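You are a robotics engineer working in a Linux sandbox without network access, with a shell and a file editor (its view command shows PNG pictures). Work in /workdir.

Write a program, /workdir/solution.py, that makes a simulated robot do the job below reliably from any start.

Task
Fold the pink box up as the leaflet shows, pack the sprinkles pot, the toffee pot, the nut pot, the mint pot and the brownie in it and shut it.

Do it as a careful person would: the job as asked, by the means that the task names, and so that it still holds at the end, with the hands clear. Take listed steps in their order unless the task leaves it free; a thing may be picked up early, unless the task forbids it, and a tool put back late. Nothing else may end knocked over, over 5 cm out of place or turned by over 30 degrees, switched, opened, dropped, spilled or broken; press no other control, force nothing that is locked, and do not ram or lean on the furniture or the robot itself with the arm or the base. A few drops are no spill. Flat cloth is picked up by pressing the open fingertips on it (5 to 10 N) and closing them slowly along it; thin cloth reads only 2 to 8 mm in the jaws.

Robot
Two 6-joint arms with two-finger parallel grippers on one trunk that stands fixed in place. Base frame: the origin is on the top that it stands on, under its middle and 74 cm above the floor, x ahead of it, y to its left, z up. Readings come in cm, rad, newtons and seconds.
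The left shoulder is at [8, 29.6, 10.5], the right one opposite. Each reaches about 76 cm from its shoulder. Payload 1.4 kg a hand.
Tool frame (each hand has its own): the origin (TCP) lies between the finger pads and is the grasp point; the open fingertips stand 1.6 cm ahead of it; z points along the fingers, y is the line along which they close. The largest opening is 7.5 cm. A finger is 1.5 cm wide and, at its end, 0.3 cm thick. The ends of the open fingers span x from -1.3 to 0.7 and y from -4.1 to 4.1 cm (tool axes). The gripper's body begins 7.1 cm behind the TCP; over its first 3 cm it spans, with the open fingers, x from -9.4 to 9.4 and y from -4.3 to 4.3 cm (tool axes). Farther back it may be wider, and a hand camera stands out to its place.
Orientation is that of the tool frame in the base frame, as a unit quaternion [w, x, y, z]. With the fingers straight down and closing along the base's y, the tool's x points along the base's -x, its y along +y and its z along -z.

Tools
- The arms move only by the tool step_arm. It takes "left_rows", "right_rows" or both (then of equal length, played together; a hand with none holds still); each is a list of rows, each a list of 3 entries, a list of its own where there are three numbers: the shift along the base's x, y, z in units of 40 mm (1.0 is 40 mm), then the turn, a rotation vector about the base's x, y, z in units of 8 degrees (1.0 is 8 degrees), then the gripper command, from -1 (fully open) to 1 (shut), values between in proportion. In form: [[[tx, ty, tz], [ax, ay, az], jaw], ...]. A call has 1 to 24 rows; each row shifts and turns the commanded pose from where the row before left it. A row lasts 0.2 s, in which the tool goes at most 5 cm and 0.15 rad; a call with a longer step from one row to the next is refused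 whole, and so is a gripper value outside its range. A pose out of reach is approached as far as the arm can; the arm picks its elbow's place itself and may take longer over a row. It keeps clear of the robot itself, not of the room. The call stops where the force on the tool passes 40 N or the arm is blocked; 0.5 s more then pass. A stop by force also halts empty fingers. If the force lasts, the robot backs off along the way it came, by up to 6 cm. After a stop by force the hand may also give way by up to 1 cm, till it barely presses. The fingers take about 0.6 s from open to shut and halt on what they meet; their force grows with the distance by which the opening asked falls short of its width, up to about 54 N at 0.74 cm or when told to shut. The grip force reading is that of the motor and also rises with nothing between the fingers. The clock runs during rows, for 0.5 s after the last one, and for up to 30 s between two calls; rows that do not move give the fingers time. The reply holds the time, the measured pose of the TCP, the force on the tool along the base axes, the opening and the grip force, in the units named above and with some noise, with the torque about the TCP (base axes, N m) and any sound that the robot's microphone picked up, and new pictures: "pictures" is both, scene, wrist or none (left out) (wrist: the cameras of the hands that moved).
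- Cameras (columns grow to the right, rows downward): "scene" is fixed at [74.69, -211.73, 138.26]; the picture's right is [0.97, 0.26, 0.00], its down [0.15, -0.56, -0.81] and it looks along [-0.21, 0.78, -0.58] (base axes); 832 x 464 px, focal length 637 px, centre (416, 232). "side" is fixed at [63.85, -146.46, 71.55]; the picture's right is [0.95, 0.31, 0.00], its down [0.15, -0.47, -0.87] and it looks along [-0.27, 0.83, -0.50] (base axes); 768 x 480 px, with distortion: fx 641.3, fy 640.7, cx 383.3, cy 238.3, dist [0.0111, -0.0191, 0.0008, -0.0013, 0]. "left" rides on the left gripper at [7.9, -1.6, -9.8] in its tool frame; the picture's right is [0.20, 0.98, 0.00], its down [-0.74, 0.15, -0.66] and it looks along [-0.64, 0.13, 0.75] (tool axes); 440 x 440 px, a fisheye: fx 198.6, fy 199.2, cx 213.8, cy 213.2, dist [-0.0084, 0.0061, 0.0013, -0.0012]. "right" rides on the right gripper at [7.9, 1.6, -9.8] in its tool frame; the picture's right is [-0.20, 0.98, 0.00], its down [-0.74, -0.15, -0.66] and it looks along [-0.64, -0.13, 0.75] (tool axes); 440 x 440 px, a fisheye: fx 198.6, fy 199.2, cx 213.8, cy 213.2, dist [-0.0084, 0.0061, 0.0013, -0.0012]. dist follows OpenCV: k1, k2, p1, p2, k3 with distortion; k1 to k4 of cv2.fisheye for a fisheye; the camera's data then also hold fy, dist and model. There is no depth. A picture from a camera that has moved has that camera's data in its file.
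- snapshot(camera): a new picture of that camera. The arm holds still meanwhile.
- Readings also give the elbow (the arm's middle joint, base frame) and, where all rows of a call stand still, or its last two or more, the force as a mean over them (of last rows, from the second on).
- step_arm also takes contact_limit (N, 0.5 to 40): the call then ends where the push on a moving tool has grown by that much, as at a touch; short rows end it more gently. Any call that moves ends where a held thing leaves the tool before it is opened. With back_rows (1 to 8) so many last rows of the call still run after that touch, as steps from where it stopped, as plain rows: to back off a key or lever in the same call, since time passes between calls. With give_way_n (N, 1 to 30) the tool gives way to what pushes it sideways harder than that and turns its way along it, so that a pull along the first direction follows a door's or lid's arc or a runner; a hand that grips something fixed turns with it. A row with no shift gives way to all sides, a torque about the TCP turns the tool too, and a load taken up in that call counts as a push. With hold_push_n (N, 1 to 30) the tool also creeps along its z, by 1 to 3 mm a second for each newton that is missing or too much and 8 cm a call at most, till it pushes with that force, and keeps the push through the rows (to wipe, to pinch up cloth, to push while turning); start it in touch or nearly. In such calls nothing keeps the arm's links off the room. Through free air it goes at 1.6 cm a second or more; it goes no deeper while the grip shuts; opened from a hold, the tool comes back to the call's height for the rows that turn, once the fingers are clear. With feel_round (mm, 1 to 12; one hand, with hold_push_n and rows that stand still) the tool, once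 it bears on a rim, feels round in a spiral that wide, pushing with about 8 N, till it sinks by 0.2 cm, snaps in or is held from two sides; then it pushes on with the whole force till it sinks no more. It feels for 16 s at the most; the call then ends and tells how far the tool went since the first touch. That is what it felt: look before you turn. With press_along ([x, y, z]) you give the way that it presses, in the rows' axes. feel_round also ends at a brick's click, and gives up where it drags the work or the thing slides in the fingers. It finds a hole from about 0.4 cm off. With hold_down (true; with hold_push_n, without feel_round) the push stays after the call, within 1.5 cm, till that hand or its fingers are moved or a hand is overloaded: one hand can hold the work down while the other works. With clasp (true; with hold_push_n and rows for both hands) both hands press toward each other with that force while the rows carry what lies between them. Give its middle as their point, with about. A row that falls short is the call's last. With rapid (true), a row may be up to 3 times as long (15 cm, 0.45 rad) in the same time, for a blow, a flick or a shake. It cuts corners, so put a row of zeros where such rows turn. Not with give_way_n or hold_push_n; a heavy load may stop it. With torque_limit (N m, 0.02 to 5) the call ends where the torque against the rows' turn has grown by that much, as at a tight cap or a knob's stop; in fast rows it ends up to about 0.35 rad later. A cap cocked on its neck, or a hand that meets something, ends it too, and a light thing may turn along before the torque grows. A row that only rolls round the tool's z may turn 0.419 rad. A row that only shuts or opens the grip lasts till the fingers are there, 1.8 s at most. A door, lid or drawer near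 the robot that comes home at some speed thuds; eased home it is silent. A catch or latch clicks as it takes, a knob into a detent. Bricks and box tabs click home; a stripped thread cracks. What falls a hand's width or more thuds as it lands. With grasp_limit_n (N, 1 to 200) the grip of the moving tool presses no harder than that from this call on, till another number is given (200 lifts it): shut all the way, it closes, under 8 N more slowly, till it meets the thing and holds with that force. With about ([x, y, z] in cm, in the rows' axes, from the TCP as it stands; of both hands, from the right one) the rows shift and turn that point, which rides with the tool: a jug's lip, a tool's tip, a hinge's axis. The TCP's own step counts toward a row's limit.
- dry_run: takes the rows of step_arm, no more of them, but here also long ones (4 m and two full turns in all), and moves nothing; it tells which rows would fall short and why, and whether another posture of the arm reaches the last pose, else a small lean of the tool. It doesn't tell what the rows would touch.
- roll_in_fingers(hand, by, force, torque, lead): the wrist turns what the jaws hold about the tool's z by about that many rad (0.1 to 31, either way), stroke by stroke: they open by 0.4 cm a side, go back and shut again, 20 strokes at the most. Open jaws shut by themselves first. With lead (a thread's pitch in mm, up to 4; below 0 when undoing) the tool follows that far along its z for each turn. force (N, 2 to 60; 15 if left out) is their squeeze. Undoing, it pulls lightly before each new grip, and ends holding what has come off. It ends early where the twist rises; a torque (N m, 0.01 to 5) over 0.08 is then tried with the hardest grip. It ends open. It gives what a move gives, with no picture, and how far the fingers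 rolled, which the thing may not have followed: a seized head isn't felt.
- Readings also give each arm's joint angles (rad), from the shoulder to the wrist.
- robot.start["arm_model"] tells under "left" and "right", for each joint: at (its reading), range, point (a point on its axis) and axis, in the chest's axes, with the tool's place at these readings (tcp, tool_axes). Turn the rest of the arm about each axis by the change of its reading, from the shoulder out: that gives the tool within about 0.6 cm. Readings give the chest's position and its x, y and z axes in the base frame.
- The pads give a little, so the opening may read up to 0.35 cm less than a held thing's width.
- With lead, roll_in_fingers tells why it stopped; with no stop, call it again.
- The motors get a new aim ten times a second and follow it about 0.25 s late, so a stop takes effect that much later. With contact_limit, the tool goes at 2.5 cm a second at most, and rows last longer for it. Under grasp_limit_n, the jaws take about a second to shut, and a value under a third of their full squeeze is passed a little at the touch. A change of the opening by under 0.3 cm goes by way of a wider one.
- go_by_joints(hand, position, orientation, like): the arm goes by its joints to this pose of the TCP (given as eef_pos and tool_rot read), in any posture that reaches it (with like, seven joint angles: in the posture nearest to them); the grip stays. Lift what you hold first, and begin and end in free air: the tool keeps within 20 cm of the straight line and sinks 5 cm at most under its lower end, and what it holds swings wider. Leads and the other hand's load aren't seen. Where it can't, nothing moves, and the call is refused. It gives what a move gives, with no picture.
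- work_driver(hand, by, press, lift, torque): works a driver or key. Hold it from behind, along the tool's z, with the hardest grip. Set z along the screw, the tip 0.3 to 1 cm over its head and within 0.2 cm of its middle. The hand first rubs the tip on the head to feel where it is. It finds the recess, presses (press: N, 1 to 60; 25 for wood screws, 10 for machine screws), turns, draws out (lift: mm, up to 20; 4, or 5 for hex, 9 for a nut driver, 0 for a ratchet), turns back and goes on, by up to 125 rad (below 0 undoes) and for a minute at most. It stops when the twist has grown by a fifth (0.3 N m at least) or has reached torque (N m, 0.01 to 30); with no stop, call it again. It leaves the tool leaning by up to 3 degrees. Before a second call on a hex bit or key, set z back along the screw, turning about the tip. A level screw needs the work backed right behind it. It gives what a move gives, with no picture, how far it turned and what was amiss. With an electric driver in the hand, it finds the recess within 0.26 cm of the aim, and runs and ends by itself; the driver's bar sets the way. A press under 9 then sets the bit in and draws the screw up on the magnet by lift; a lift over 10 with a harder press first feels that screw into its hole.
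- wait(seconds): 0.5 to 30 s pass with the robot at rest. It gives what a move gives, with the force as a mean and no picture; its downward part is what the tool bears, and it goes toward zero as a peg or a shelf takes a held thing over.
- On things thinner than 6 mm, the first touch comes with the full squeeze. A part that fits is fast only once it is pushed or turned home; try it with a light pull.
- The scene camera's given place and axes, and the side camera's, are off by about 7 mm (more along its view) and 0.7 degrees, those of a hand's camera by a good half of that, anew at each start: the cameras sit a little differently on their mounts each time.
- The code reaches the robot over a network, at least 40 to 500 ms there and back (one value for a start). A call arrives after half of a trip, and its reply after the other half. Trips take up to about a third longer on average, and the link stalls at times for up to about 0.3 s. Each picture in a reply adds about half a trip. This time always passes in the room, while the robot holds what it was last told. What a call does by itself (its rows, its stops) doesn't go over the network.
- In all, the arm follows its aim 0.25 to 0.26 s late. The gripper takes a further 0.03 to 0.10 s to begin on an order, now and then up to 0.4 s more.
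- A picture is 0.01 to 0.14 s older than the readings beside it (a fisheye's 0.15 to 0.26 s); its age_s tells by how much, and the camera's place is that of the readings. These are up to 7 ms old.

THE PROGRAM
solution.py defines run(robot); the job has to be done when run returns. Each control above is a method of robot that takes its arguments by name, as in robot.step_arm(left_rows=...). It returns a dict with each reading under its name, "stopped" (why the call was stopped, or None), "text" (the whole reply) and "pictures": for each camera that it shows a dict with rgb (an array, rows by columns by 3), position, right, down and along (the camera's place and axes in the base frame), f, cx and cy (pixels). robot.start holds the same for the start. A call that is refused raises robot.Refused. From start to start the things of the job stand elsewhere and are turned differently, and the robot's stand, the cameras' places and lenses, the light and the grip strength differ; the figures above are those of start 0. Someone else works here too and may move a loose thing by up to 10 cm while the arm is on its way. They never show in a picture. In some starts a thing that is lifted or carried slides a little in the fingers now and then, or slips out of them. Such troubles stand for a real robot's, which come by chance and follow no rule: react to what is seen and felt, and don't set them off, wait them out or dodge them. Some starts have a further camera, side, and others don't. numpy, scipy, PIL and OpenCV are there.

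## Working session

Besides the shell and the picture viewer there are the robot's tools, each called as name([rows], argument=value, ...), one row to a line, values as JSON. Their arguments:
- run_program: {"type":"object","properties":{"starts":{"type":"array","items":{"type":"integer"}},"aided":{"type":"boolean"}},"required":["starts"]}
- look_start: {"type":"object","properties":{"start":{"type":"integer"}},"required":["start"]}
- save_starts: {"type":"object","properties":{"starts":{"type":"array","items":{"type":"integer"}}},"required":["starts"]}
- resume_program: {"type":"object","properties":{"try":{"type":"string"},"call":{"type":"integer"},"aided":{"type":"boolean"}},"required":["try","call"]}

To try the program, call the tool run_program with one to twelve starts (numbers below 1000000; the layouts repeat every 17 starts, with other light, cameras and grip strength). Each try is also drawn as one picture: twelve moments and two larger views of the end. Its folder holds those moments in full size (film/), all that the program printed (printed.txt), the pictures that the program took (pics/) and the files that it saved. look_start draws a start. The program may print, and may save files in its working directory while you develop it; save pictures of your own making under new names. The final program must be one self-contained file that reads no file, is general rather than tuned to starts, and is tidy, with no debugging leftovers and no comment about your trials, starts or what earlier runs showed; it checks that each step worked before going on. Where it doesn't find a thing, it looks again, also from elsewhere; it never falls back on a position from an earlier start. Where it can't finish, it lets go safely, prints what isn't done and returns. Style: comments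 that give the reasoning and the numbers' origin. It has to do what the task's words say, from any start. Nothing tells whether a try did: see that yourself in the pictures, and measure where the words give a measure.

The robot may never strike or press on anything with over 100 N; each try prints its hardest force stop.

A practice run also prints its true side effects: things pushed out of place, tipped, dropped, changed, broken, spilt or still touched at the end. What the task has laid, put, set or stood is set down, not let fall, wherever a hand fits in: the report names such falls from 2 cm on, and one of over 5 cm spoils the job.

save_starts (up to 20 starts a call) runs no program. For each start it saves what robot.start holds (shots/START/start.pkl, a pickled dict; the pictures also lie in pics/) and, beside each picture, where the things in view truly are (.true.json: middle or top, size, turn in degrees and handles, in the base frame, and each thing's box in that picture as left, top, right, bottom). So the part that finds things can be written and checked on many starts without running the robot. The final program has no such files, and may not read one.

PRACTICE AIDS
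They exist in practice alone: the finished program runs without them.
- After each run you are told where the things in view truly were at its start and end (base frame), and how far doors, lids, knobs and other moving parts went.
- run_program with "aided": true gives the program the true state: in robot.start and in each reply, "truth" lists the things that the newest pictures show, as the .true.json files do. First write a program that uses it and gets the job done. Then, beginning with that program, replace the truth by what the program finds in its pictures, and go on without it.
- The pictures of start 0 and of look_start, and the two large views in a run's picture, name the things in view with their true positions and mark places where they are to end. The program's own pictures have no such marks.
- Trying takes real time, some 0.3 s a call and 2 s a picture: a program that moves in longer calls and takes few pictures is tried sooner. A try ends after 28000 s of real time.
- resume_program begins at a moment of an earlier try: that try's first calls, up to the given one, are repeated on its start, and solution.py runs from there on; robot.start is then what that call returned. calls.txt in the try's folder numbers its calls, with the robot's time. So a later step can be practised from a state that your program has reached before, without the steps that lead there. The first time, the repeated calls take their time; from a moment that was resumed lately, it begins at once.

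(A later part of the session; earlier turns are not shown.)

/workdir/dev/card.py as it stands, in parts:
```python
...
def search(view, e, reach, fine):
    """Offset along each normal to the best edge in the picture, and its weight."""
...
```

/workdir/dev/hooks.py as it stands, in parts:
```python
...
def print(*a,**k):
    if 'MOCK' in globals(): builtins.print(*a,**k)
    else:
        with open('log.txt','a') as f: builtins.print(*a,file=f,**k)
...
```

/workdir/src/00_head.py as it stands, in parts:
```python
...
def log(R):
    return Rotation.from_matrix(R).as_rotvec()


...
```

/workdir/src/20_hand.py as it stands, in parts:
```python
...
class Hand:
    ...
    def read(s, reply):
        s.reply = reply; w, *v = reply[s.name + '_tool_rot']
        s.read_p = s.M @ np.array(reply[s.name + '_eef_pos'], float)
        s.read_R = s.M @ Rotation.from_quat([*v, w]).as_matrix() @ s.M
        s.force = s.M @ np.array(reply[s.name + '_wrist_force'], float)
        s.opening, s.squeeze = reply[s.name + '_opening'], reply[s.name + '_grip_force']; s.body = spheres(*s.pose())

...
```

View /workdir/runs/078_start65/film.png

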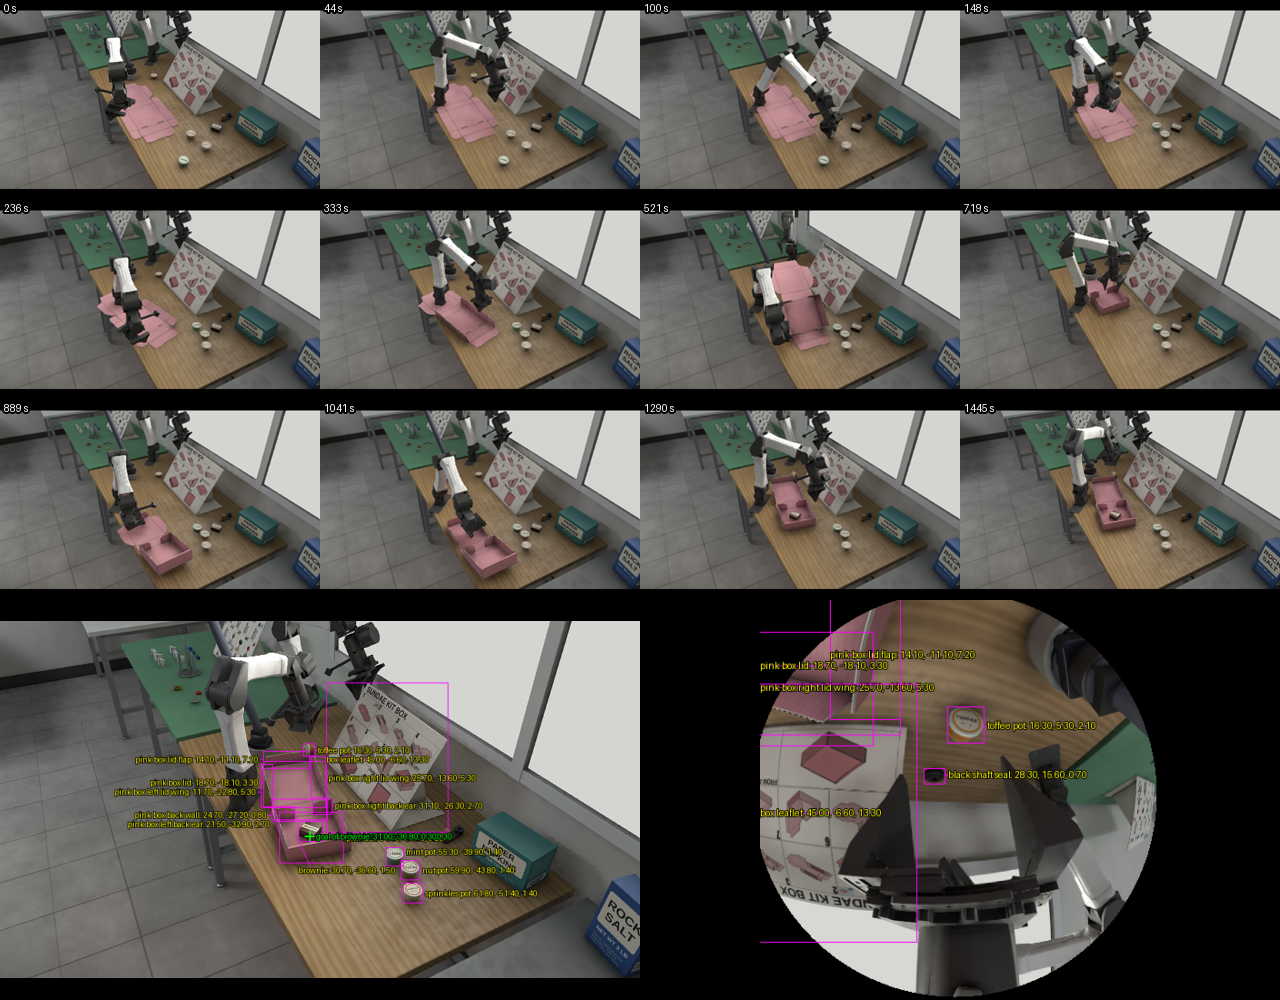

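```bash
cd /workdir; grep -l 'left the tool' runs/*/log.txt | while read f; do grep -H 'move_thing.*left the tool' $f | cut -c1-150; done; echo; grep -c 'move_thing:.*' runs/07[0-8]*/log.txt | wc -l; grep -h 'grip:' runs/07[0-8]*/log.txt | grep -E 'o=[45]\.' | wc -l
```

```text
runs/076_start40/log.txt:#43r move_thing:1344 t=73 box[16.28 36.32  7.18] err[0. 0. 0.] r[0. 0. 0.] F[-1. -0.  0.] o=2.46/0.00 g=0.1 stopped in row 5 
runs/076_start40/log.txt:FAILED move_thing was stopped: stopped in row 5 (right hand): the held thing left the tool; the commanded pose is now the mea
runs/076_start45/log.txt:#87r move_thing:1344 t=139 box[ 13.94 -37.78   6.68] err[0. 0. 0.] r[0. 0. 0.] F[-0. -2.  2.] o=2.78/0.00 g=0.1 stopped in ro
runs/076_start45/log.txt:FAILED move_thing was stopped: stopped in row 9 (right hand): the held thing left the tool; the commanded pose is now the mea
runs/078_start65/log.txt:#600r move_thing:1495 t=1170 box[10.47 35.8  11.51] err[0. 0. 0.] r[0. 0. 0.] F[-3. -1. -1.] o=2.66/0.00 g=0.0 stopped in row
runs/078_start67/log.txt:#649r move_thing:1495 t=1250 box[ 26.8  -17.24   5.19] err[0. 0. 0.] r[0. 0. 0.] F[ 4. -3. -2.] o=4.8/0.00 g=0.1 stopped in r
runs/078_start72/log.txt:#53r move_thing:1495 t=96 box[  9.62 -45.07   6.89] err[0. 0. 0.] r[0. 0. 0.] F[ 2. -4.  1.] o=2.78/0.00 g=0.1 stopped in row
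runs/078_start72/log.txt:FAILED move_thing was stopped: stopped in row 11 (right hand): the held thing left the tool; the commanded pose is now the me

48
268
```

```bash
cd /workdir; n=$(grep -n 'saved parked' runs/078_start72/log.txt | cut -d: -f1); tail -n +$n runs/078_start72/log.txt | grep -E 'fit|FAILED|plan|!!|ABORT|SEARCH' | cut -c1-250 | head -50; grep -E 'FAILED|survey|refind' runs/078_start72/log.txt | head -14 | cut -c1-220
```

```text
#140    fit r 266/297+225/243 132/153+141/157 A=1.8 box[ 20.3 -21.2] 47.0  | T: BOX[21.2,-21.1,0.2] 47 tilt0
plan pinch_ear:1080 0 0.3
#153    fit r 140/157+89/90 A=1.7 box[ 18.3 -20. ] 49.2 earFR=1~0.9 | T: BOX[19.2,-20.0,0.2] 49 tilt0
plan pinch_ear:1080 0 0.3
#165    fit r 141/156+88/90 A=1.7 box[ 16.1 -18.6] 52.0 earFR=1~0.9 | T: BOX[17.0,-18.6,0.2] 52 tilt0
plan pinch_ear:1080 0 0.3
#176    fit r 150/152+84/90 A=1.8 box[ 14.4 -17.7] 53.2 earFR=9~1.0 | T: BOX[15.4,-17.7,0.2] 53 tilt0 earFR=9
plan pinch_ear:1080 0 0.3
#188    fit r 146/155+94/98 A=1.8 box[ 13.2 -17.3] 54.8 earFR=19~1.0 | T: BOX[14.1,-17.2,0.2] 55 tilt0 earFR=18
plan lift_side:1096 0 0.3
#204    fit r 193/216+262/287 213/258+183/204 A=1.8 box[ 28.4 -39.3] 66.6 sideR=26~0.8 earFR=19~1.2 | T: BOX[29.5,-39.1,0.2] 67 tilt0 earFR=18 sideR=26
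plan pinch_ear:1080 0 0.3
#217    fit r 172/192+74/82 A=1.6 box[ 26.9 -38.3] 65.1 earFL=2~0.8 | T: BOX[28.1,-38.1,0.2] 65 tilt0 earFR=18 sideR=25
plan pinch_ear:1080 0 0.3
#229    fit r 173/192+70/81 A=1.6 box[ 25.2 -37. ] 63.3 earFL=2~0.8 | T: BOX[26.3,-36.8,0.2] 63 tilt0 earFR=18 sideR=25
plan pinch_ear:1080 0 0.3
#241    fit r 173/191+74/83 A=1.7 box[ 23.4 -35.7] 61.1 earFL=2~0.8 | T: BOX[24.6,-35.5,0.2] 61 tilt0 earFR=18 sideR=25
plan pinch_ear:1080 0 0.3
#253    fit r 170/191+75/82 A=1.6 box[ 21.5 -34.1] 58.4 earFL=2~0.8 | T: BOX[22.7,-34.0,0.2] 58 tilt0 earFR=18 sideR=25
plan pinch_ear:1080 2 0.29
#265    fit r 172/191+77/85 A=1.7 box[ 19.6 -32.7] 56.4 earFL=2~0.8 | T: BOX[20.8,-32.6,0.2] 56 tilt0 earFR=18 sideR=25
plan pinch_ear:1080 2 0.29
#277    fit r 168/190+79/87 A=1.6 box[ 17.9 -31.3] 54.0 earFL=2~0.8 | T: BOX[19.0,-31.2,0.2] 54 tilt0 earFR=18 sideR=25
plan pinch_ear:1080 2 0.24
#289    fit r 173/191+76/88 A=1.7 box[ 16.4 -30. ] 51.5 earFL=2~0.8 | T: BOX[17.5,-30.0,0.2] 52 tilt0 earFR=18 sideR=25
plan pinch_ear:1080 0 0.18
FAILED pinch_ear was stopped: out of reach
   !! margin -0.09 row 23 of 24 side_walls:1720 [-0.64 -0.42  2.26  1.05  1.56 -0.01] [ 0.1   0.1   0.1   0.11 -0.09] [ 20.65 -40.73   9.44]
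#304    fit r 172/193+80/92 A=1.6 box[ 15.4 -29.1] 49.8 earFL=2~0.8 | T: BOX[16.5,-29.1,0.2] 50 tilt0 earFR=18 sideR=25
ABORT GiveUp('a side wall cannot be lifted') ['job:1926', 'whole_job:1797', 'side_walls:1721']
   survey [pot(64.4,-5.8,-12|0.98), pot(66.4,2.5,-12|0.98), pot(65.5,-13.8,-12|0.98), brownie(54.8,16.5,55|0.96), pot(11.2,13.3,-12|0.89)]
   refind pot(11.2,13.3,-12|0.89) [pot(11.3,13.1,-12|0.95)]
   refind pot(66.8,18.0,273|0.89) [pot(66.6,18.5,-12|0.96), pot(66.8,3.4,-12|0.79), pot(55.1,16.5,-12|0.74)]
   refind pot(65.5,-13.8,-12|0.98) [pot(65.1,-14.0,-12|0.96), pot(64.1,-6.0,-12|0.96), pot(66.1,2.1,-12|0.93)]
FAILED move_thing was stopped: stopped in row 11 (right hand): the held thing left the tool; the commanded pose is now the measured one
   survey [pot(64.5,-5.8,-12|0.98), pot(66.5,2.4,-12|0.98), brownie(54.7,16.4,56|0.96), pot(76.4,-8.1,-12|0.96), pot(66.2,17.8,-12|0.96)]
   refind pot(64.5,-5.8,-12|0.98) [pot(64.0,-5.9,-12|0.96), pot(66.0,2.2,-12|0.95), pot(75.8,-8.3,-12|0.87)]
   refind pot(74.0,12.0,3|0.98) [pot(66.9,18.0,-12|0.96), pot(74.2,12.4,-12|0.96), pot(66.9,3.1,-12|0.85)]
   refind brownie(54.7,16.4,56|0.96) [brownie(54.2,16.7,58|0.96), pot(64.6,18.0,-12|0.84)]
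   refind brownie(69.2,24.0,88|0.96) [brownie(68.8,24.1,87|0.96), pot(66.2,18.6,-12|0.96), pot(73.4,12.9,-12|0.95)]
   refind pot(66.9,3.1,-12|0.98) [pot(66.2,2.4,-12|0.96), pot(65.9,17.2,-12|0.93), brownie(74.1,10.8,158|0.83)]
   refind pot(78.8,7.2,-343|0.98) [pot(74.2,11.1,-12|0.96), pot(78.3,6.6,-12|0.96)]
   refind pot(75.8,-8.3,-12|0.96) [pot(77.5,6.2,-12|0.88), pot(75.8,-7.8,-12|0.79)]
   refind pot(74.0,18.0,-307|0.96) [pot(67.3,17.4,-12|0.96), brownie(70.0,22.8,88|0.96), pot(74.4,11.9,-12|0.96), pot(73.2,17.2,-12|0.87)]
```

```bash
cd /workdir; grep -E 'survey|leaflet|ABORT' runs/078_start73/log.txt | cut -c1-250; echo; n=$(grep -n 'saved ears' runs/078_start77/log.txt | cut -d: -f1); tail -n +$((n-4)) runs/078_start77/log.txt | cut -c1-290 | head -40
```

```text
   leaflet 156 27.999999999999986 24.89999999999999 -46.99999999999999
   survey [brownie(66.0,-9.3,22|0.98), pot(16.2,15.5,-12|0.98), pot(64.2,13.8,-12|0.97), pot(54.0,18.7,-12|0.95)]
   survey [brownie(66.0,-9.3,22|0.99), pot(16.2,15.6,-12|0.99), pot(64.3,13.8,-12|0.98), pot(54.0,18.7,-12|0.97)]
   survey [brownie(66.0,-9.3,22|0.99), pot(16.2,15.6,-12|0.99), pot(64.3,13.8,-12|0.99), pot(54.1,18.8,-12|0.98)]
ABORT GiveUp('not all five things are to be seen') ['job:1926', 'whole_job:1796', 'park:1506', 'survey:1397']

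#257    fit r 131/145+180/256 163/171+161/287 A=1.7 box[ 37.2 -38.9] 46.5 earFR=96~0.6 sideR=64~1.1 | T: BOX[37.0,-38.6,0.2] 47 tilt0 earFL=95 earFR=95 sideL=59
#258l let_go:1212     t=572 box[-1.78 28.28  2.35] err[ 0.08 -0.17  0.08] r[-0.4 -0.2 -0.4] F[ 1. -2.  0.] o=0.0/0.00 g=41.7  
#259l let_go:1212     t=574 box[-1.64 27.91  8.81] err[ 0.22 -0.53  0.04] r[-1.  -0.7 -0.3] F[-0. -1. -1.] o=0.0/0.00 g=42.3  
#260l let_go:1212     t=576 box[-14.93  48.59  18.17] err[ 0.21 -0.1   0.23] r[-0.4 -0.2 -0.5] F[ 1. -1.  1.] o=7.47/7.50 g=0.1  
=== saved ears at call 260
plan carry:1178 2 0.13
#261r carry:1179      t=582 box[-12.45  -3.06   6.66] err[-0.24  0.55 -0.01] r[1.4 0.8 0.6] F[-1.  0.  1.] o=3.51/3.50 g=0.1  
#262r carry:1179      t=583 box[-10.27  -5.2    3.31] err[-0.01  0.31  0.22] r[ 0.4 -0.1  1.2] F[1. 0. 0.] o=3.51/3.50 g=0.0  
#263r carry:1180      t=584 box[-10.17  -5.46   3.28] err[0.09 0.06 0.18] r[ 0.  -0.5  0.8] F[-1.  0.  2.] o=0.2/0.00 g=56.2  
#264r carry:1182      t=586 box[-11.58  -2.01   3.31] err[ 0.2  -0.14  0.21] r[-0.2 -0.7  1.3] F[-1. -2.  3.] o=0.18/0.00 g=57.0  
#265r carry:1182      t=590 box[-12.24  -5.98   5.06] err[ 0.1  -0.83  0.29] r[-3.  -1.4  0. ] F[-1.  1.  5.] o=0.19/0.00 g=56.1  
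#266r carry:1182      t=593 box[-11.28  -1.72   3.44] err[0.5  0.15 0.34] r[ 2.1 -3.  -1.9] F[ 3. -0.  3.] o=0.22/0.00 g=56.0  
#267r carry:1184      t=594 box[-10.28  -5.55   3.18] err[-0.02 -0.02  0.08] r[ 0.5 -0.2  0.1] F[-0. -2.  1.] o=3.01/3.00 g=0.1  
#268r carry:1185      t=595 box[-13.14  -4.08   7.78] err[-0.27 -0.97 -0.11] r[-1.5  1.  -0.8] F[-0. -0. -2.] o=3.01/3.00 g=0.0  
#269r work:1693       t=598 box[ 0.07 -4.19 10.96] err[ 0.07 -0.19 -0.04] r[-0.3 -0.7  1.3] F[-1.  2. -1.] o=7.49/7.50 g=0.0  
#272r work:1693       t=608 box[-0.05 -4.19 10.93] err[-0.06 -0.18 -0.07] r[ 0.3 -0.3 -0.1] F[ 0. -1. -1.] o=7.49/7.50 g=0.1  
#273    fit r 63/137+67/212 62/173+43/321 A=0.7 box[ 35.9 -38.3] 35.4 sideL=54~1.2 sideR=74~1.3 front=17~0.6 | T: BOX[35.9,-37.7,0.9] 34 tilt4 earBL=95 earBR=92 earFL=94 earFR=94 front=18 sideL=59 sideR=60
#274    fit r 76/178+57/274 A=0.7 box[ 36.7 -37.6] 32.1 sideL=65~1.5 sideR=60~3.7 front=15~0.7 | T: BOX[35.9,-37.7,0.9] 34 tilt4 earBL=95 earBR=92 earFL=94 earFR=94 front=18 sideL=59 sideR=60
#274    fit r 13/163+52/300 A=0.3 box[ 35.5 -36.6] 51.4 sideL=73~1.2 sideR=72~3.5 front=20~1.4 | T: BOX[35.9,-37.7,0.9] 34 tilt4 earBL=95 earBR=92 earFL=94 earFR=94 front=18 sideL=59 sideR=60
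#274    fit r 76/178+58/311 A=0.7 box[ 36.9 -38.1] 32.2 sideL=66~1.5 sideR=63~3.8 front=14~0.7 | T: BOX[35.9,-37.7,0.9] 34 tilt4 earBL=95 earBR=92 earFL=94 earFR=94 front=18 sideL=59 sideR=60
   SEARCHED [0, 0, 0]
#275r work:1693       t=617 box[-0.11 -4.21 12.93] err[-0.12 -0.2  -0.07] r[ 0.1 -0.5  0.2] F[-1.  1. -1.] o=7.49/7.50 g=0.0  
#277r work:1693       t=623 box[-0.19 -4.19 13.18] err[-0.19 -0.18  0.18] r[-0.1 -0.2  1.6] F[-1.  3. -1.] o=7.49/7.50 g=0.0  
#278    fit r 83/196+73/342 59/106+103/322 A=0.8 box[ 36.4 -37.8] 32.7 sideL=70~0.9 sideR=54~2.0 front=16~0.5 | T: BOX[35.9,-37.7,0.9] 34 tilt4 earBL=95 earBR=92 earFL=94 earFR=94 front=18 sideL=59 sideR=60
#279    fit r 77/141+84/261 A=1.0 box[ 35.8 -38.3] 35.5 sideL=55~1.7 sideR=75~1.2 front=18~0.8 | T: BOX[35.9,-37.7,0.9] 34 tilt4 earBL=95 earBR=92 earFL=94 earFR=94 front=18 sideL=59 sideR=60
#279    fit r 11/136+31/327 A=0.2 box[ 37.5 -39.9] 54.0 sideL=76~2.4 sideR=71~1.7 front=9~1.1 | T: BOX[35.9,-37.7,0.9] 34 tilt4 earBL=95 earBR=92 earFL=94 earFR=94 front=18 sideL=59 sideR=60
#279    fit r 67/138+94/259 A=1.0 box[ 36.  -37.9] 34.2 sideL=55~1.9 sideR=75~1.2 front=16~0.8 | T: BOX[35.9,-37.7,0.9] 34 tilt4 earBL=95 earBR=92 earFL=94 earFR=94 front=18 sideL=59 sideR=60
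   SEARCHED [np.float64(0.9823344890209673), 0, np.float64(0.9575004199563245)]
#280r work:1693       t=632 box[-0.03 -4.21 15.1 ] err[-0.04 -0.2   0.1 ] r[-0.3 -0.4  1.3] F[-2.  3. -1.] o=7.49/7.50 g=0.0  
#283r work:1693       t=642 box[-0.01 -4.16 14.95] err[-0.02 -0.15 -0.05] r[ 0.3 -0.1  0.2] F[-0. -0. -1.] o=7.49/7.50 g=0.1  
#284    fit r 82/142+101/314 71/203+58/377 A=0.8 box[ 35.9 -38.2] 35.1 sideL=55~1.2 sideR=70~1.3 front=17~0.6 | T: BOX[35.9,-37.8,0.9] 34 tilt4 earBL=95 earBR=92 earFL=94 earFR=94 front=18 sideL=59 sideR=60
#285    fit r 100/226+87/352 A=0.8 box[ 36.4 -37.8] 32.7 sideL=69~1.0 sideR=56~3.4 front=16~0.8 | T: BOX[35.9,-37.8,0.9] 34 tilt4 earBL=95 earBR=92 earFL=94 earFR=94 front=18 sideL=59 sideR=60
#285    fit r 91/220+123/355 A=0.8 box[ 36.9 -38.2] 33.5 sideL=70~0.9 sideR=56~3.7 front=15~0.8 | T: BOX[35.9,-37.8,0.9] 34 tilt4 earBL=95 earBR=92 earFL=94 earFR=94 front=18 sideL=59 sideR=60
#285    fit r 17/219+48/328 A=0.2 box[ 35.9 -36.5] 17.8 sideL=78~1.2 sideR=69~2.3 front=20~3.7 | T: BOX[35.9,-37.8,0.9] 34 tilt4 earBL=95 earBR=92 earFL=94 earFR=94 front=18 sideL=59 sideR=60
   SEARCHED [0, 0, 0]
ABORT GiveUp('the box is not to be seen') ['job:1926', 'whole_job:1799', 'front_wall:1760', 'work:1693', 'look:1040']
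```

View /workdir/runs/078_start73/film.png

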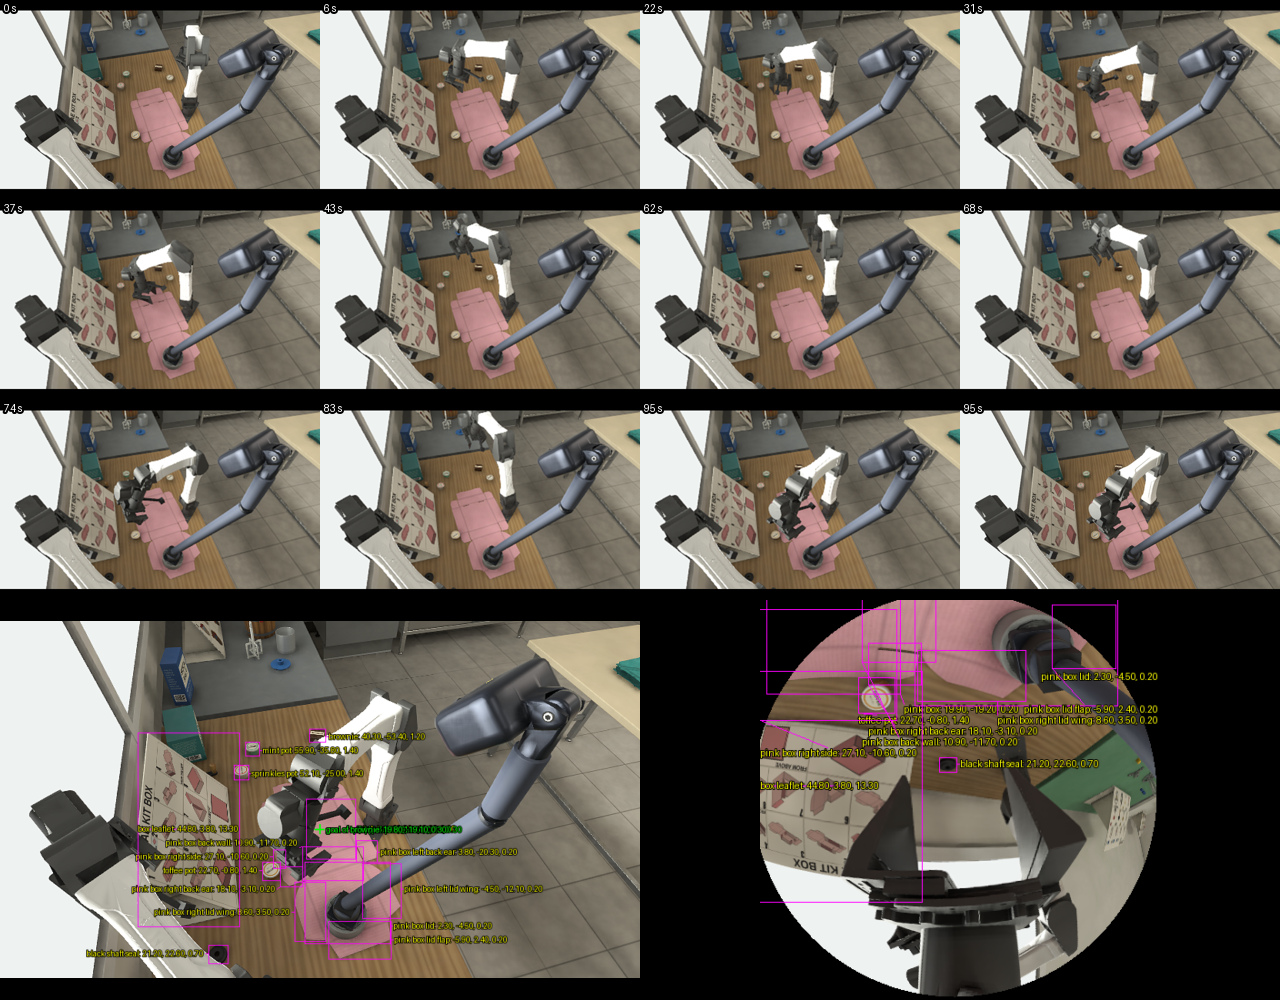

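```bash
cd /workdir; python3 -c "
import cv2,numpy as np
a=cv2.imread('runs/078_start77/film.png'); b=cv2.imread('runs/078_start77/fit284.jpg'); print(a.shape,b.shape)
b=cv2.resize(b,(1280,int(b.shape[0]*1280/b.shape[1])))
cv2.imwrite('m.png',np.vstack([a[400:],b]))"; n=$(grep -n 'saved parked' runs/078_start72/log.txt | cut -d: -f1); tail -n +$((n+4)) runs/078_start72/log.txt | head -12 | cut -c1-170;  grep -A12 '^#204 ' runs/078_start72/log.txt | cut -c1-170; echo; n=$(grep -n 'saved parked' runs/078_start66/log.txt | cut -d: -f1); tail -n +$((n+4)) runs/078_start66/log.txt | head -12 | cut -c1-170; for f in runs/07[678]*/log.txt; do echo -n "$(echo $f | cut -c6-8,15-16):$(grep -c 'plan pinch_ear' $f) "; done
```

```text
(1000, 1280, 3) (616, 1232, 3)
plan pinch_ear:1080 0 0.3
#142r pinch_ear:1082  t=235 box[ 10.38 -11.57   4.58] err[-0.4   0.02  0.28] r[ 0.3  0.8 -0.4] F[-0. -0. -0.] o=7.51/7.45 g=0.1  
#143r pinch_ear:1082  t=236 box[ 10.55 -11.62   3.04] err[-0.23 -0.03  0.25] r[-0.   0.4 -0.3] F[0. 1. 1.] o=7.51/7.45 g=0.0  
#144r pinch_ear:1082  t=237 box[ 10.93 -11.68   2.76] err[-0.08 -0.11  0.21] r[-0.2  0.3 -0.4] F[-1.  0.  1.] o=7.51/7.45 g=0.1  
#145r pinch_ear:1082  t=238 box[ 10.76 -11.62   2.64] err[-0.11 -0.13  0.05] r[-0.2  0.4 -0.5] F[ 2. -1.  0.] o=7.51/7.45 g=0.0  
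#146r pinch_ear:1082  t=239 box[ 10.82 -11.58   2.68] err[-0.07 -0.11 -0.07] r[-0.2  0.4 -0.6] F[ 0. -1. -0.] o=7.51/7.45 g=0.2  
#147r pinch_ear:1083  t=240 box[ 10.8  -11.56   1.68] err[-0.09 -0.09  0.23] r[-0.2  0.4 -0.6] F[-0. -1.  1.] o=7.51/7.45 g=0.1  
#148r pinch_ear:1084  t=241 box[ 10.81 -11.36   1.52] err[-0.08 -0.36  0.06] r[-0.6  0.3 -0. ] F[ 1. -2.  2.] o=6.08/0.00 g=1.9  
#149r pinch_ear:1086  t=243 box[10.79 -8.14  2.54] err[-0.37 -0.24  0.45] r[-0.5  1.6  0.8] F[-1.  1.  4.] o=2.95/0.00 g=0.0  
#150r pinch_ear:1087  t=245 box[10.83 -8.85  4.01] err[ 0.07 -1.03  0.79] r[-3.7  0.4  0.8] F[ 1. -2.  4.] o=7.44/7.50 g=0.0  
#151r pinch_ear:1088  t=246 box[11.23 -6.46  7.69] err[ 0.48 -0.24 -0.15] r[-0.7 -0.7  0.8] F[ 0. -1. -0.] o=7.5/7.50 g=0.0  
#152r side_walls:1720 t=249 box[ 5.8  -9.17  9.  ] err[-0.18 -0.18  0.01] r[-0.3  0.9  0.4] F[ 0. -0. -0.] o=7.5/7.50 g=0.0  
#204    fit r 193/216+262/287 213/258+183/204 A=1.8 box[ 28.4 -39.3] 66.6 sideR=26~0.8 earFR=19~1.2 | T: BOX[29.5,-39.1,0.2] 67 tilt0 earFR=18 sideR=26
plan pinch_ear:1080 0 0.3
#206r pinch_ear:1082  t=346 box[-10.63 -11.26   4.7 ] err[0.17 0.33 0.4 ] r[ 0.4 -0.9  0.6] F[1. 0. 1.] o=7.52/7.45 g=0.0  
#207r pinch_ear:1082  t=347 box[-10.68 -11.43   3.12] err[0.11 0.16 0.32] r[ 0.  -0.6  0.6] F[-0.  0.  1.] o=7.52/7.45 g=0.1  
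#208r pinch_ear:1082  t=348 box[-10.86 -11.79   2.74] err[ 0.04 -0.03  0.26] r[-0.2 -0.3  0.4] F[-0. -2.  1.] o=7.52/7.45 g=0.1  
#209r pinch_ear:1082  t=348 box[-10.85 -11.61   2.61] err[-0.02 -0.05  0.07] r[-0.2 -0.2 -0. ] F[1. 0. 0.] o=7.52/7.45 g=0.0  
#210r pinch_ear:1082  t=349 box[-10.86 -11.61   2.7 ] err[-0.08 -0.07 -0.03] r[-0.2 -0.  -0.4] F[ 1.  1. -1.] o=7.52/7.45 g=0.1  
#211r pinch_ear:1083  t=351 box[-10.78 -11.5    1.73] err[-0.    0.04  0.3 ] r[-0.2 -0.1 -0.3] F[-0.  1.  1.] o=7.52/7.45 g=0.0  
#212r pinch_ear:1084  t=352 box[-10.86 -11.49   1.59] err[-0.08 -0.42  0.16] r[-1.   0.1 -0.5] F[-0. -1.  2.] o=5.8/0.00 g=1.2  
#213r pinch_ear:1086  t=354 box[-10.52  -7.78   2.22] err[ 0.01 -0.67  0.86] r[-2.4 -1.3 -0.1] F[0. 3. 9.] o=2.57/0.00 g=0.0  
#214r pinch_ear:1087  t=355 box[-10.82  -8.72   3.99] err[-0.31 -1.28  1.09] r[-4.   0.5  0.3] F[ 1. -1.  3.] o=7.45/7.50 g=0.1  
#215r pinch_ear:1088  t=356 box[-11.    -6.32   7.54] err[-0.46 -0.49  0.04] r[-1.3  0.6 -0.6] F[ 1. -0. -1.] o=7.48/7.50 g=0.1  
#216r side_walls:1720 t=361 box[-5.86 -9.21  9.04] err[ 0.14 -0.23  0.05] r[-0.4 -0.6 -0.6] F[ 0.  3. -1.] o=7.48/7.50 g=0.1  

plan pinch_ear:1080 0 0.3
#113r pinch_ear:1082  t=204 box[ 10.62 -11.41   4.48] err[-0.19  0.2   0.18] r[ 0.7  1.  -0.8] F[0. 1. 1.] o=7.47/7.45 g=0.1  
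#114r pinch_ear:1082  t=204 box[ 10.63 -11.5    3.08] err[-0.17  0.11  0.27] r[ 0.3  0.6 -0.7] F[-0.  0.  1.] o=7.47/7.45 g=0.0  
#115r pinch_ear:1082  t=206 box[ 10.77 -11.76   2.7 ] err[-0.2  -0.04  0.17] r[-0.1  0.5 -0.6] F[-1.  2.  1.] o=7.47/7.45 g=0.0  
#116r pinch_ear:1082  t=206 box[ 10.88 -11.75   2.73] err[-0.12 -0.18  0.09] r[-0.6  0.4 -0.4] F[-2.  3. -0.] o=7.47/7.45 g=0.0  
#117r pinch_ear:1082  t=208 box[ 10.8  -11.65   2.81] err[-0.12 -0.21  0.09] r[-0.6  0.3 -0.3] F[-1.  2.  0.] o=7.47/7.45 g=0.0  
#118r pinch_ear:1083  t=209 box[ 10.77 -11.48   1.77] err[-0.16 -0.04  0.35] r[-0.1  0.5 -0.2] F[-1. -1.  1.] o=7.47/7.45 g=0.1  
#119r pinch_ear:1084  t=210 box[ 10.88 -11.48   1.68] err[-0.05 -0.51  0.25] r[-1.   0.3  0.2] F[ 2. -2.  5.] o=5.98/0.00 g=2.7  
#120r pinch_ear:1086  t=212 box[10.68 -8.65  3.45] err[-0.05 -1.15  1.66] r[-4.2  1.7  0.5] F[ 2.  7. 20.] o=5.11/0.00 g=6.5  
#121r pinch_ear:1087  t=213 box[10.65 -8.85  4.23] err[-0.04 -0.53  0.11] r[-1.6 -0.6 -0.7] F[ 1.  0. -1.] o=7.51/7.50 g=0.0  
#122r pinch_ear:1088  t=214 box[11.01 -6.87  8.51] err[ 0.33 -0.24 -0.15] r[ 0.1 -0.8  0.6] F[-0. -1. -1.] o=7.52/7.50 g=0.0  
#123r side_walls:1720 t=218 box[ 5.94 -9.39  9.03] err[-0.06 -0.38  0.03] r[-0.8  0.6  0.1] F[-1.  3. -1.] o=7.52/7.50 g=0.0  
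07634:3 07636:0 07637:3 07638:4 07640:2 07641:2 07642:4 07643:4 07644:3 07645:4 07646:7 07647:3 07748:2 07749:5 07750:5 07751:4 07753:0 07754:3 07755:2 07757:2 07758:3 07761:3 07764:2 07865:3 07866:6 07867:8 07868:2 07870:3 07871:4 07872:12 07873:0 07877:3 07878:4 07879:8 07880:3 
```

View /workdir/m.png

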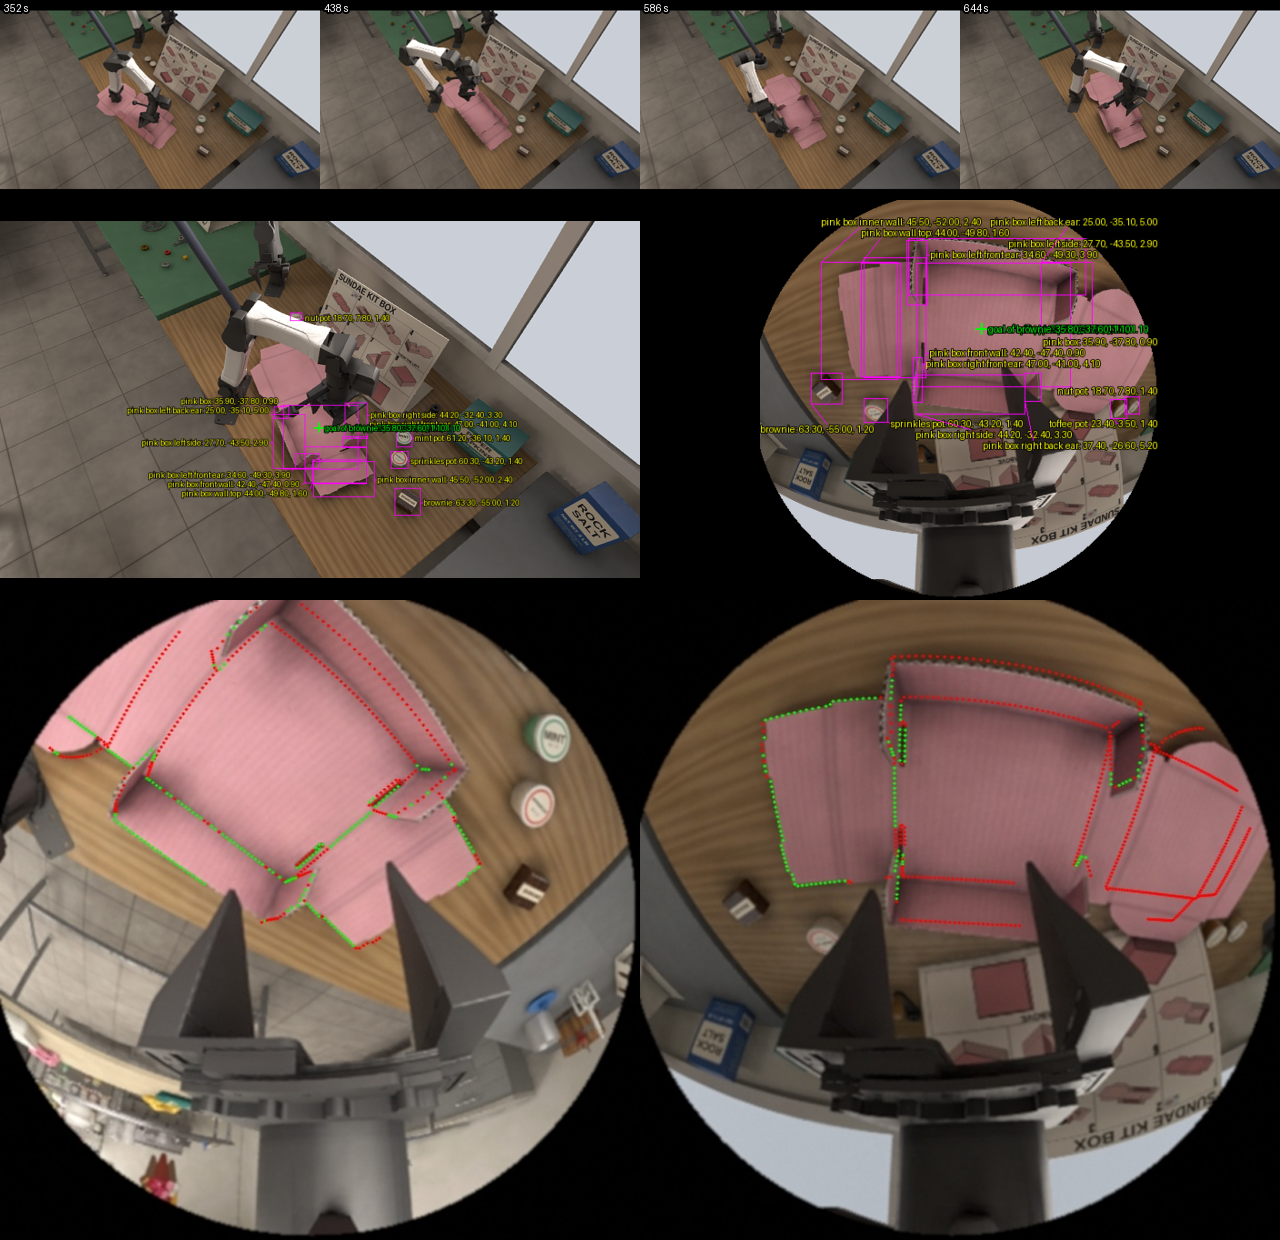

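```bash
cd /workdir; cat > dev/pinchtab.py <<'E'
import re,glob,sys,numpy as np
def nums(s): return [float(x) for x in re.findall(r'-?\d+\.?\d*',s)]
def parse(l):
    m=re.search(r'box\[(.*?)\] err\[(.*?)\] r\[(.*?)\] F\[(.*?)\] o=(.*?)/.*? g=(\S+)',l); return [nums(g) for g in m.groups()]
for f in sorted(glob.glob(sys.argv[1]+'/log.txt')):
    L=open(f).read().split('\n'); 
    for i,l in enumerate(L):
        if l.startswith('plan pinch_ear'):
            rows=[];j=i+1
            while ' fit ' not in L[j]:
                if 'pinch_ear' in L[j] and L[j][0]=='#': rows.append(parse(L[j]))
                j+=1
            if len(rows)<6: continue
            a,b,c=rows[-5:-2]; e=re.search(r'earF.=(-?\d+)',L[j])
            print(f[5:8],f[14:16],l.split()[2],f'z{a[0][2]:.2f} F{a[3][2]:3.0f} | z{b[0][2]:.2f} F{b[3][2]:3.0f} rx{b[2][0]:5.1f} o{b[4][0]:.1f} g{b[5][0]:.0f} | z{c[0][2]:.2f} F{c[3][2]:3.0f} o{c[4][0]:.1f} g{c[5][0]:.0f}',e.group(0))
E
python3 dev/pinchtab.py 'runs/078*'
```

```text
078 65 0 z1.83 F  1 | z1.75 F  1 rx -0.9 o6.0 g0 | z2.21 F  1 o1.3 g0 earFR=9
078 65 0 z1.83 F  4 | z1.78 F  8 rx -1.2 o6.0 g5 | z3.31 F 11 o5.4 g9 earFR=17
078 65 0 z1.91 F  7 | z1.93 F  8 rx -1.1 o6.4 g4 | z3.56 F 15 o5.6 g6 earFL=18
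078 66 0 z1.77 F  1 | z1.68 F  5 rx -1.0 o6.0 g3 | z3.45 F 20 o5.1 g6 earFR=13
078 66 0 z1.77 F  3 | z1.72 F  6 rx -1.1 o6.1 g2 | z3.09 F 11 o5.3 g9 earFR=18
078 66 0 z1.85 F 10 | z1.76 F  9 rx -1.0 o6.6 g7 | z2.59 F  3 o2.5 g0 earFL=2
078 66 0 z1.94 F  3 | z1.86 F  9 rx -0.7 o6.7 g7 | z2.34 F  0 o1.4 g0 earFL=7
078 66 0 z1.93 F  7 | z1.89 F  6 rx -0.8 o6.2 g1 | z3.41 F 18 o5.5 g17 earFL=14
078 66 0 z1.92 F  9 | z1.92 F  5 rx -0.9 o5.8 g2 | z3.24 F 14 o5.4 g10 earFL=19
078 67 7 z1.96 F  5 | z2.01 F  5 rx -1.2 o5.3 g2 | z2.06 F  0 o0.0 g0 earFL=2
078 67 3 z1.92 F 11 | z1.90 F 12 rx -1.0 o6.4 g7 | z3.14 F  8 o4.3 g0 earFL=3
078 67 1 z1.90 F  8 | z1.90 F  8 rx -1.1 o6.2 g4 | z3.33 F 19 o5.4 g8 earFL=14
078 67 5 z1.96 F 18 | z1.88 F 18 rx -1.2 o6.5 g11 | z3.13 F 10 o5.4 g8 earFL=19
078 67 0 z1.72 F  1 | z1.68 F  2 rx -1.2 o5.8 g0 | z2.22 F  3 o1.9 g0 earFR=1
078 67 0 z1.82 F  2 | z1.73 F  1 rx -0.6 o6.0 g0 | z2.55 F 10 o3.2 g0 earFR=1
078 67 0 z1.71 F  5 | z1.72 F  6 rx -0.6 o6.2 g5 | z3.37 F 18 o5.5 g7 earFR=13
078 67 0 z1.84 F  2 | z1.79 F  4 rx -1.0 o6.0 g3 | z3.23 F 11 o5.2 g8 earFR=19
078 68 0 z1.75 F  0 | z1.74 F  6 rx -0.5 o6.2 g1 | z3.52 F 20 o5.0 g9 earFR=16
078 68 0 z1.94 F  7 | z1.90 F 11 rx -1.0 o6.7 g7 | z3.55 F 18 o5.6 g15 earFL=20
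078 70 1 z1.81 F  6 | z1.74 F  8 rx -0.9 o6.7 g6 | z2.30 F -1 o1.2 g0 earFL=2
078 70 1 z1.81 F  8 | z1.79 F  6 rx -0.9 o6.0 g6 | z3.35 F 19 o5.5 g10 earFL=16
078 70 0 z1.69 F  2 | z1.61 F  6 rx -0.7 o6.1 g2 | z3.48 F 20 o5.0 g8 earFR=19
078 71 0 z1.85 F  5 | z1.83 F  5 rx -1.2 o6.2 g3 | z3.37 F 20 o5.4 g7 earFL=14
078 71 0 z1.86 F  5 | z1.94 F  9 rx -1.1 o5.6 g9 | z3.16 F 18 o5.4 g9 earFL=17
078 71 0 z1.94 F  1 | z1.81 F  3 rx -0.7 o5.9 g3 | z3.57 F 21 o4.8 g9 earFR=14
078 71 0 z1.84 F  3 | z1.84 F  5 rx -1.1 o5.7 g4 | z3.06 F 12 o5.5 g6 earFR=19
078 72 0 z1.68 F  1 | z1.52 F  2 rx -0.6 o6.1 g2 | z2.54 F  4 o3.0 g0 earFR=1
078 72 0 z1.69 F  1 | z1.52 F  2 rx -0.6 o5.8 g2 | z2.23 F  0 o1.4 g0 earFR=1
078 72 0 z1.63 F  2 | z1.53 F  1 rx -0.7 o6.2 g0 | z3.47 F 20 o4.9 g9 earFR=9
078 72 0 z1.62 F  0 | z1.58 F  3 rx -1.0 o5.6 g3 | z3.28 F 18 o5.0 g7 earFR=19
078 72 0 z1.73 F  1 | z1.59 F  2 rx -1.0 o5.8 g1 | z2.22 F  9 o2.6 g0 earFL=2
078 72 0 z1.74 F  1 | z1.65 F  4 rx -0.9 o6.1 g2 | z2.38 F 10 o2.9 g0 earFL=2
078 72 0 z1.81 F  1 | z1.68 F  1 rx -0.8 o6.0 g0 | z2.38 F  7 o2.8 g0 earFL=2
078 72 0 z1.76 F  0 | z1.68 F  2 rx -1.3 o5.5 g1 | z1.78 F -1 o0.0 g8 earFL=2
078 72 2 z1.84 F  6 | z1.72 F  5 rx -1.4 o6.1 g3 | z2.48 F  1 o2.5 g0 earFL=2
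078 72 2 z1.86 F  8 | z1.77 F  5 rx -1.4 o5.8 g3 | z2.56 F  9 o3.1 g0 earFL=2
078 72 2 z1.87 F  6 | z1.83 F  3 rx -1.1 o5.8 g2 | z2.43 F  1 o2.2 g0 earFL=2
078 72 0 z2.87 F  0 | z2.93 F -0 rx -0.3 o7.5 g0 | z1.77 F  8 o7.5 g0 earFL=2
078 77 3 z2.00 F  8 | z1.99 F  5 rx -1.4 o6.0 g5 | z3.53 F 19 o4.9 g10 earFL=16
078 77 0 z1.67 F  2 | z1.65 F  3 rx -1.1 o6.1 g1 | z3.32 F 19 o5.3 g7 earFR=13
078 77 0 z1.81 F  1 | z1.77 F  5 rx -1.0 o5.6 g6 | z3.15 F 12 o5.1 g7 earFR=18
078 78 0 z1.79 F  2 | z1.73 F  5 rx -0.9 o6.2 g2 | z3.38 F 18 o5.0 g10 earFR=14
078 78 0 z1.70 F  8 | z1.69 F 11 rx -0.7 o6.8 g9 | z2.93 F 12 o5.6 g2 earFR=20
078 78 0 z2.08 F 12 | z2.01 F 12 rx -1.3 o6.6 g7 | z3.24 F  8 o4.3 g0 earFL=10
078 78 0 z2.01 F 10 | z2.00 F  9 rx -1.0 o6.5 g6 | z3.42 F 16 o5.6 g8 earFL=19
078 79 0 z1.81 F  2 | z1.72 F  3 rx -1.1 o5.8 g1 | z2.26 F  3 o1.7 g0 earFR=1
078 79 0 z1.77 F  2 | z1.79 F  1 rx -1.0 o5.8 g0 | z2.19 F  1 o1.1 g0 earFR=1
078 79 0 z1.83 F  2 | z1.79 F  5 rx -0.9 o6.2 g3 | z2.67 F  7 o3.0 g0 earFR=7
078 79 0 z1.88 F  1 | z1.83 F  5 rx -1.1 o5.8 g2 | z3.58 F 16 o5.0 g7 earFR=20
078 79 0 z1.86 F  2 | z1.84 F  3 rx -1.0 o5.8 g1 | z2.47 F  8 o2.4 g0 earFL=1
078 79 0 z1.84 F  8 | z1.83 F  8 rx -1.0 o5.7 g4 | z3.33 F 22 o5.1 g7 earFL=14
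078 79 0 z1.85 F 11 | z1.82 F  9 rx -0.9 o6.3 g6 | z3.26 F 14 o5.3 g11 earFL=14
078 79 0 z1.84 F 11 | z1.84 F  9 rx -0.7 o5.8 g5 | z3.11 F 14 o5.2 g6 earFL=17
078 80 3 z2.01 F  6 | z1.96 F  5 rx -0.7 o6.0 g0 | z3.20 F 18 o4.9 g10 earFL=15
078 80 0 z1.83 F  6 | z1.82 F  9 rx -1.1 o6.1 g1 | z3.29 F 19 o5.3 g8 earFR=13
078 80 0 z1.77 F 12 | z1.79 F 16 rx -0.7 o6.5 g9 | z3.08 F 20 o5.5 g13 earFR=18
```

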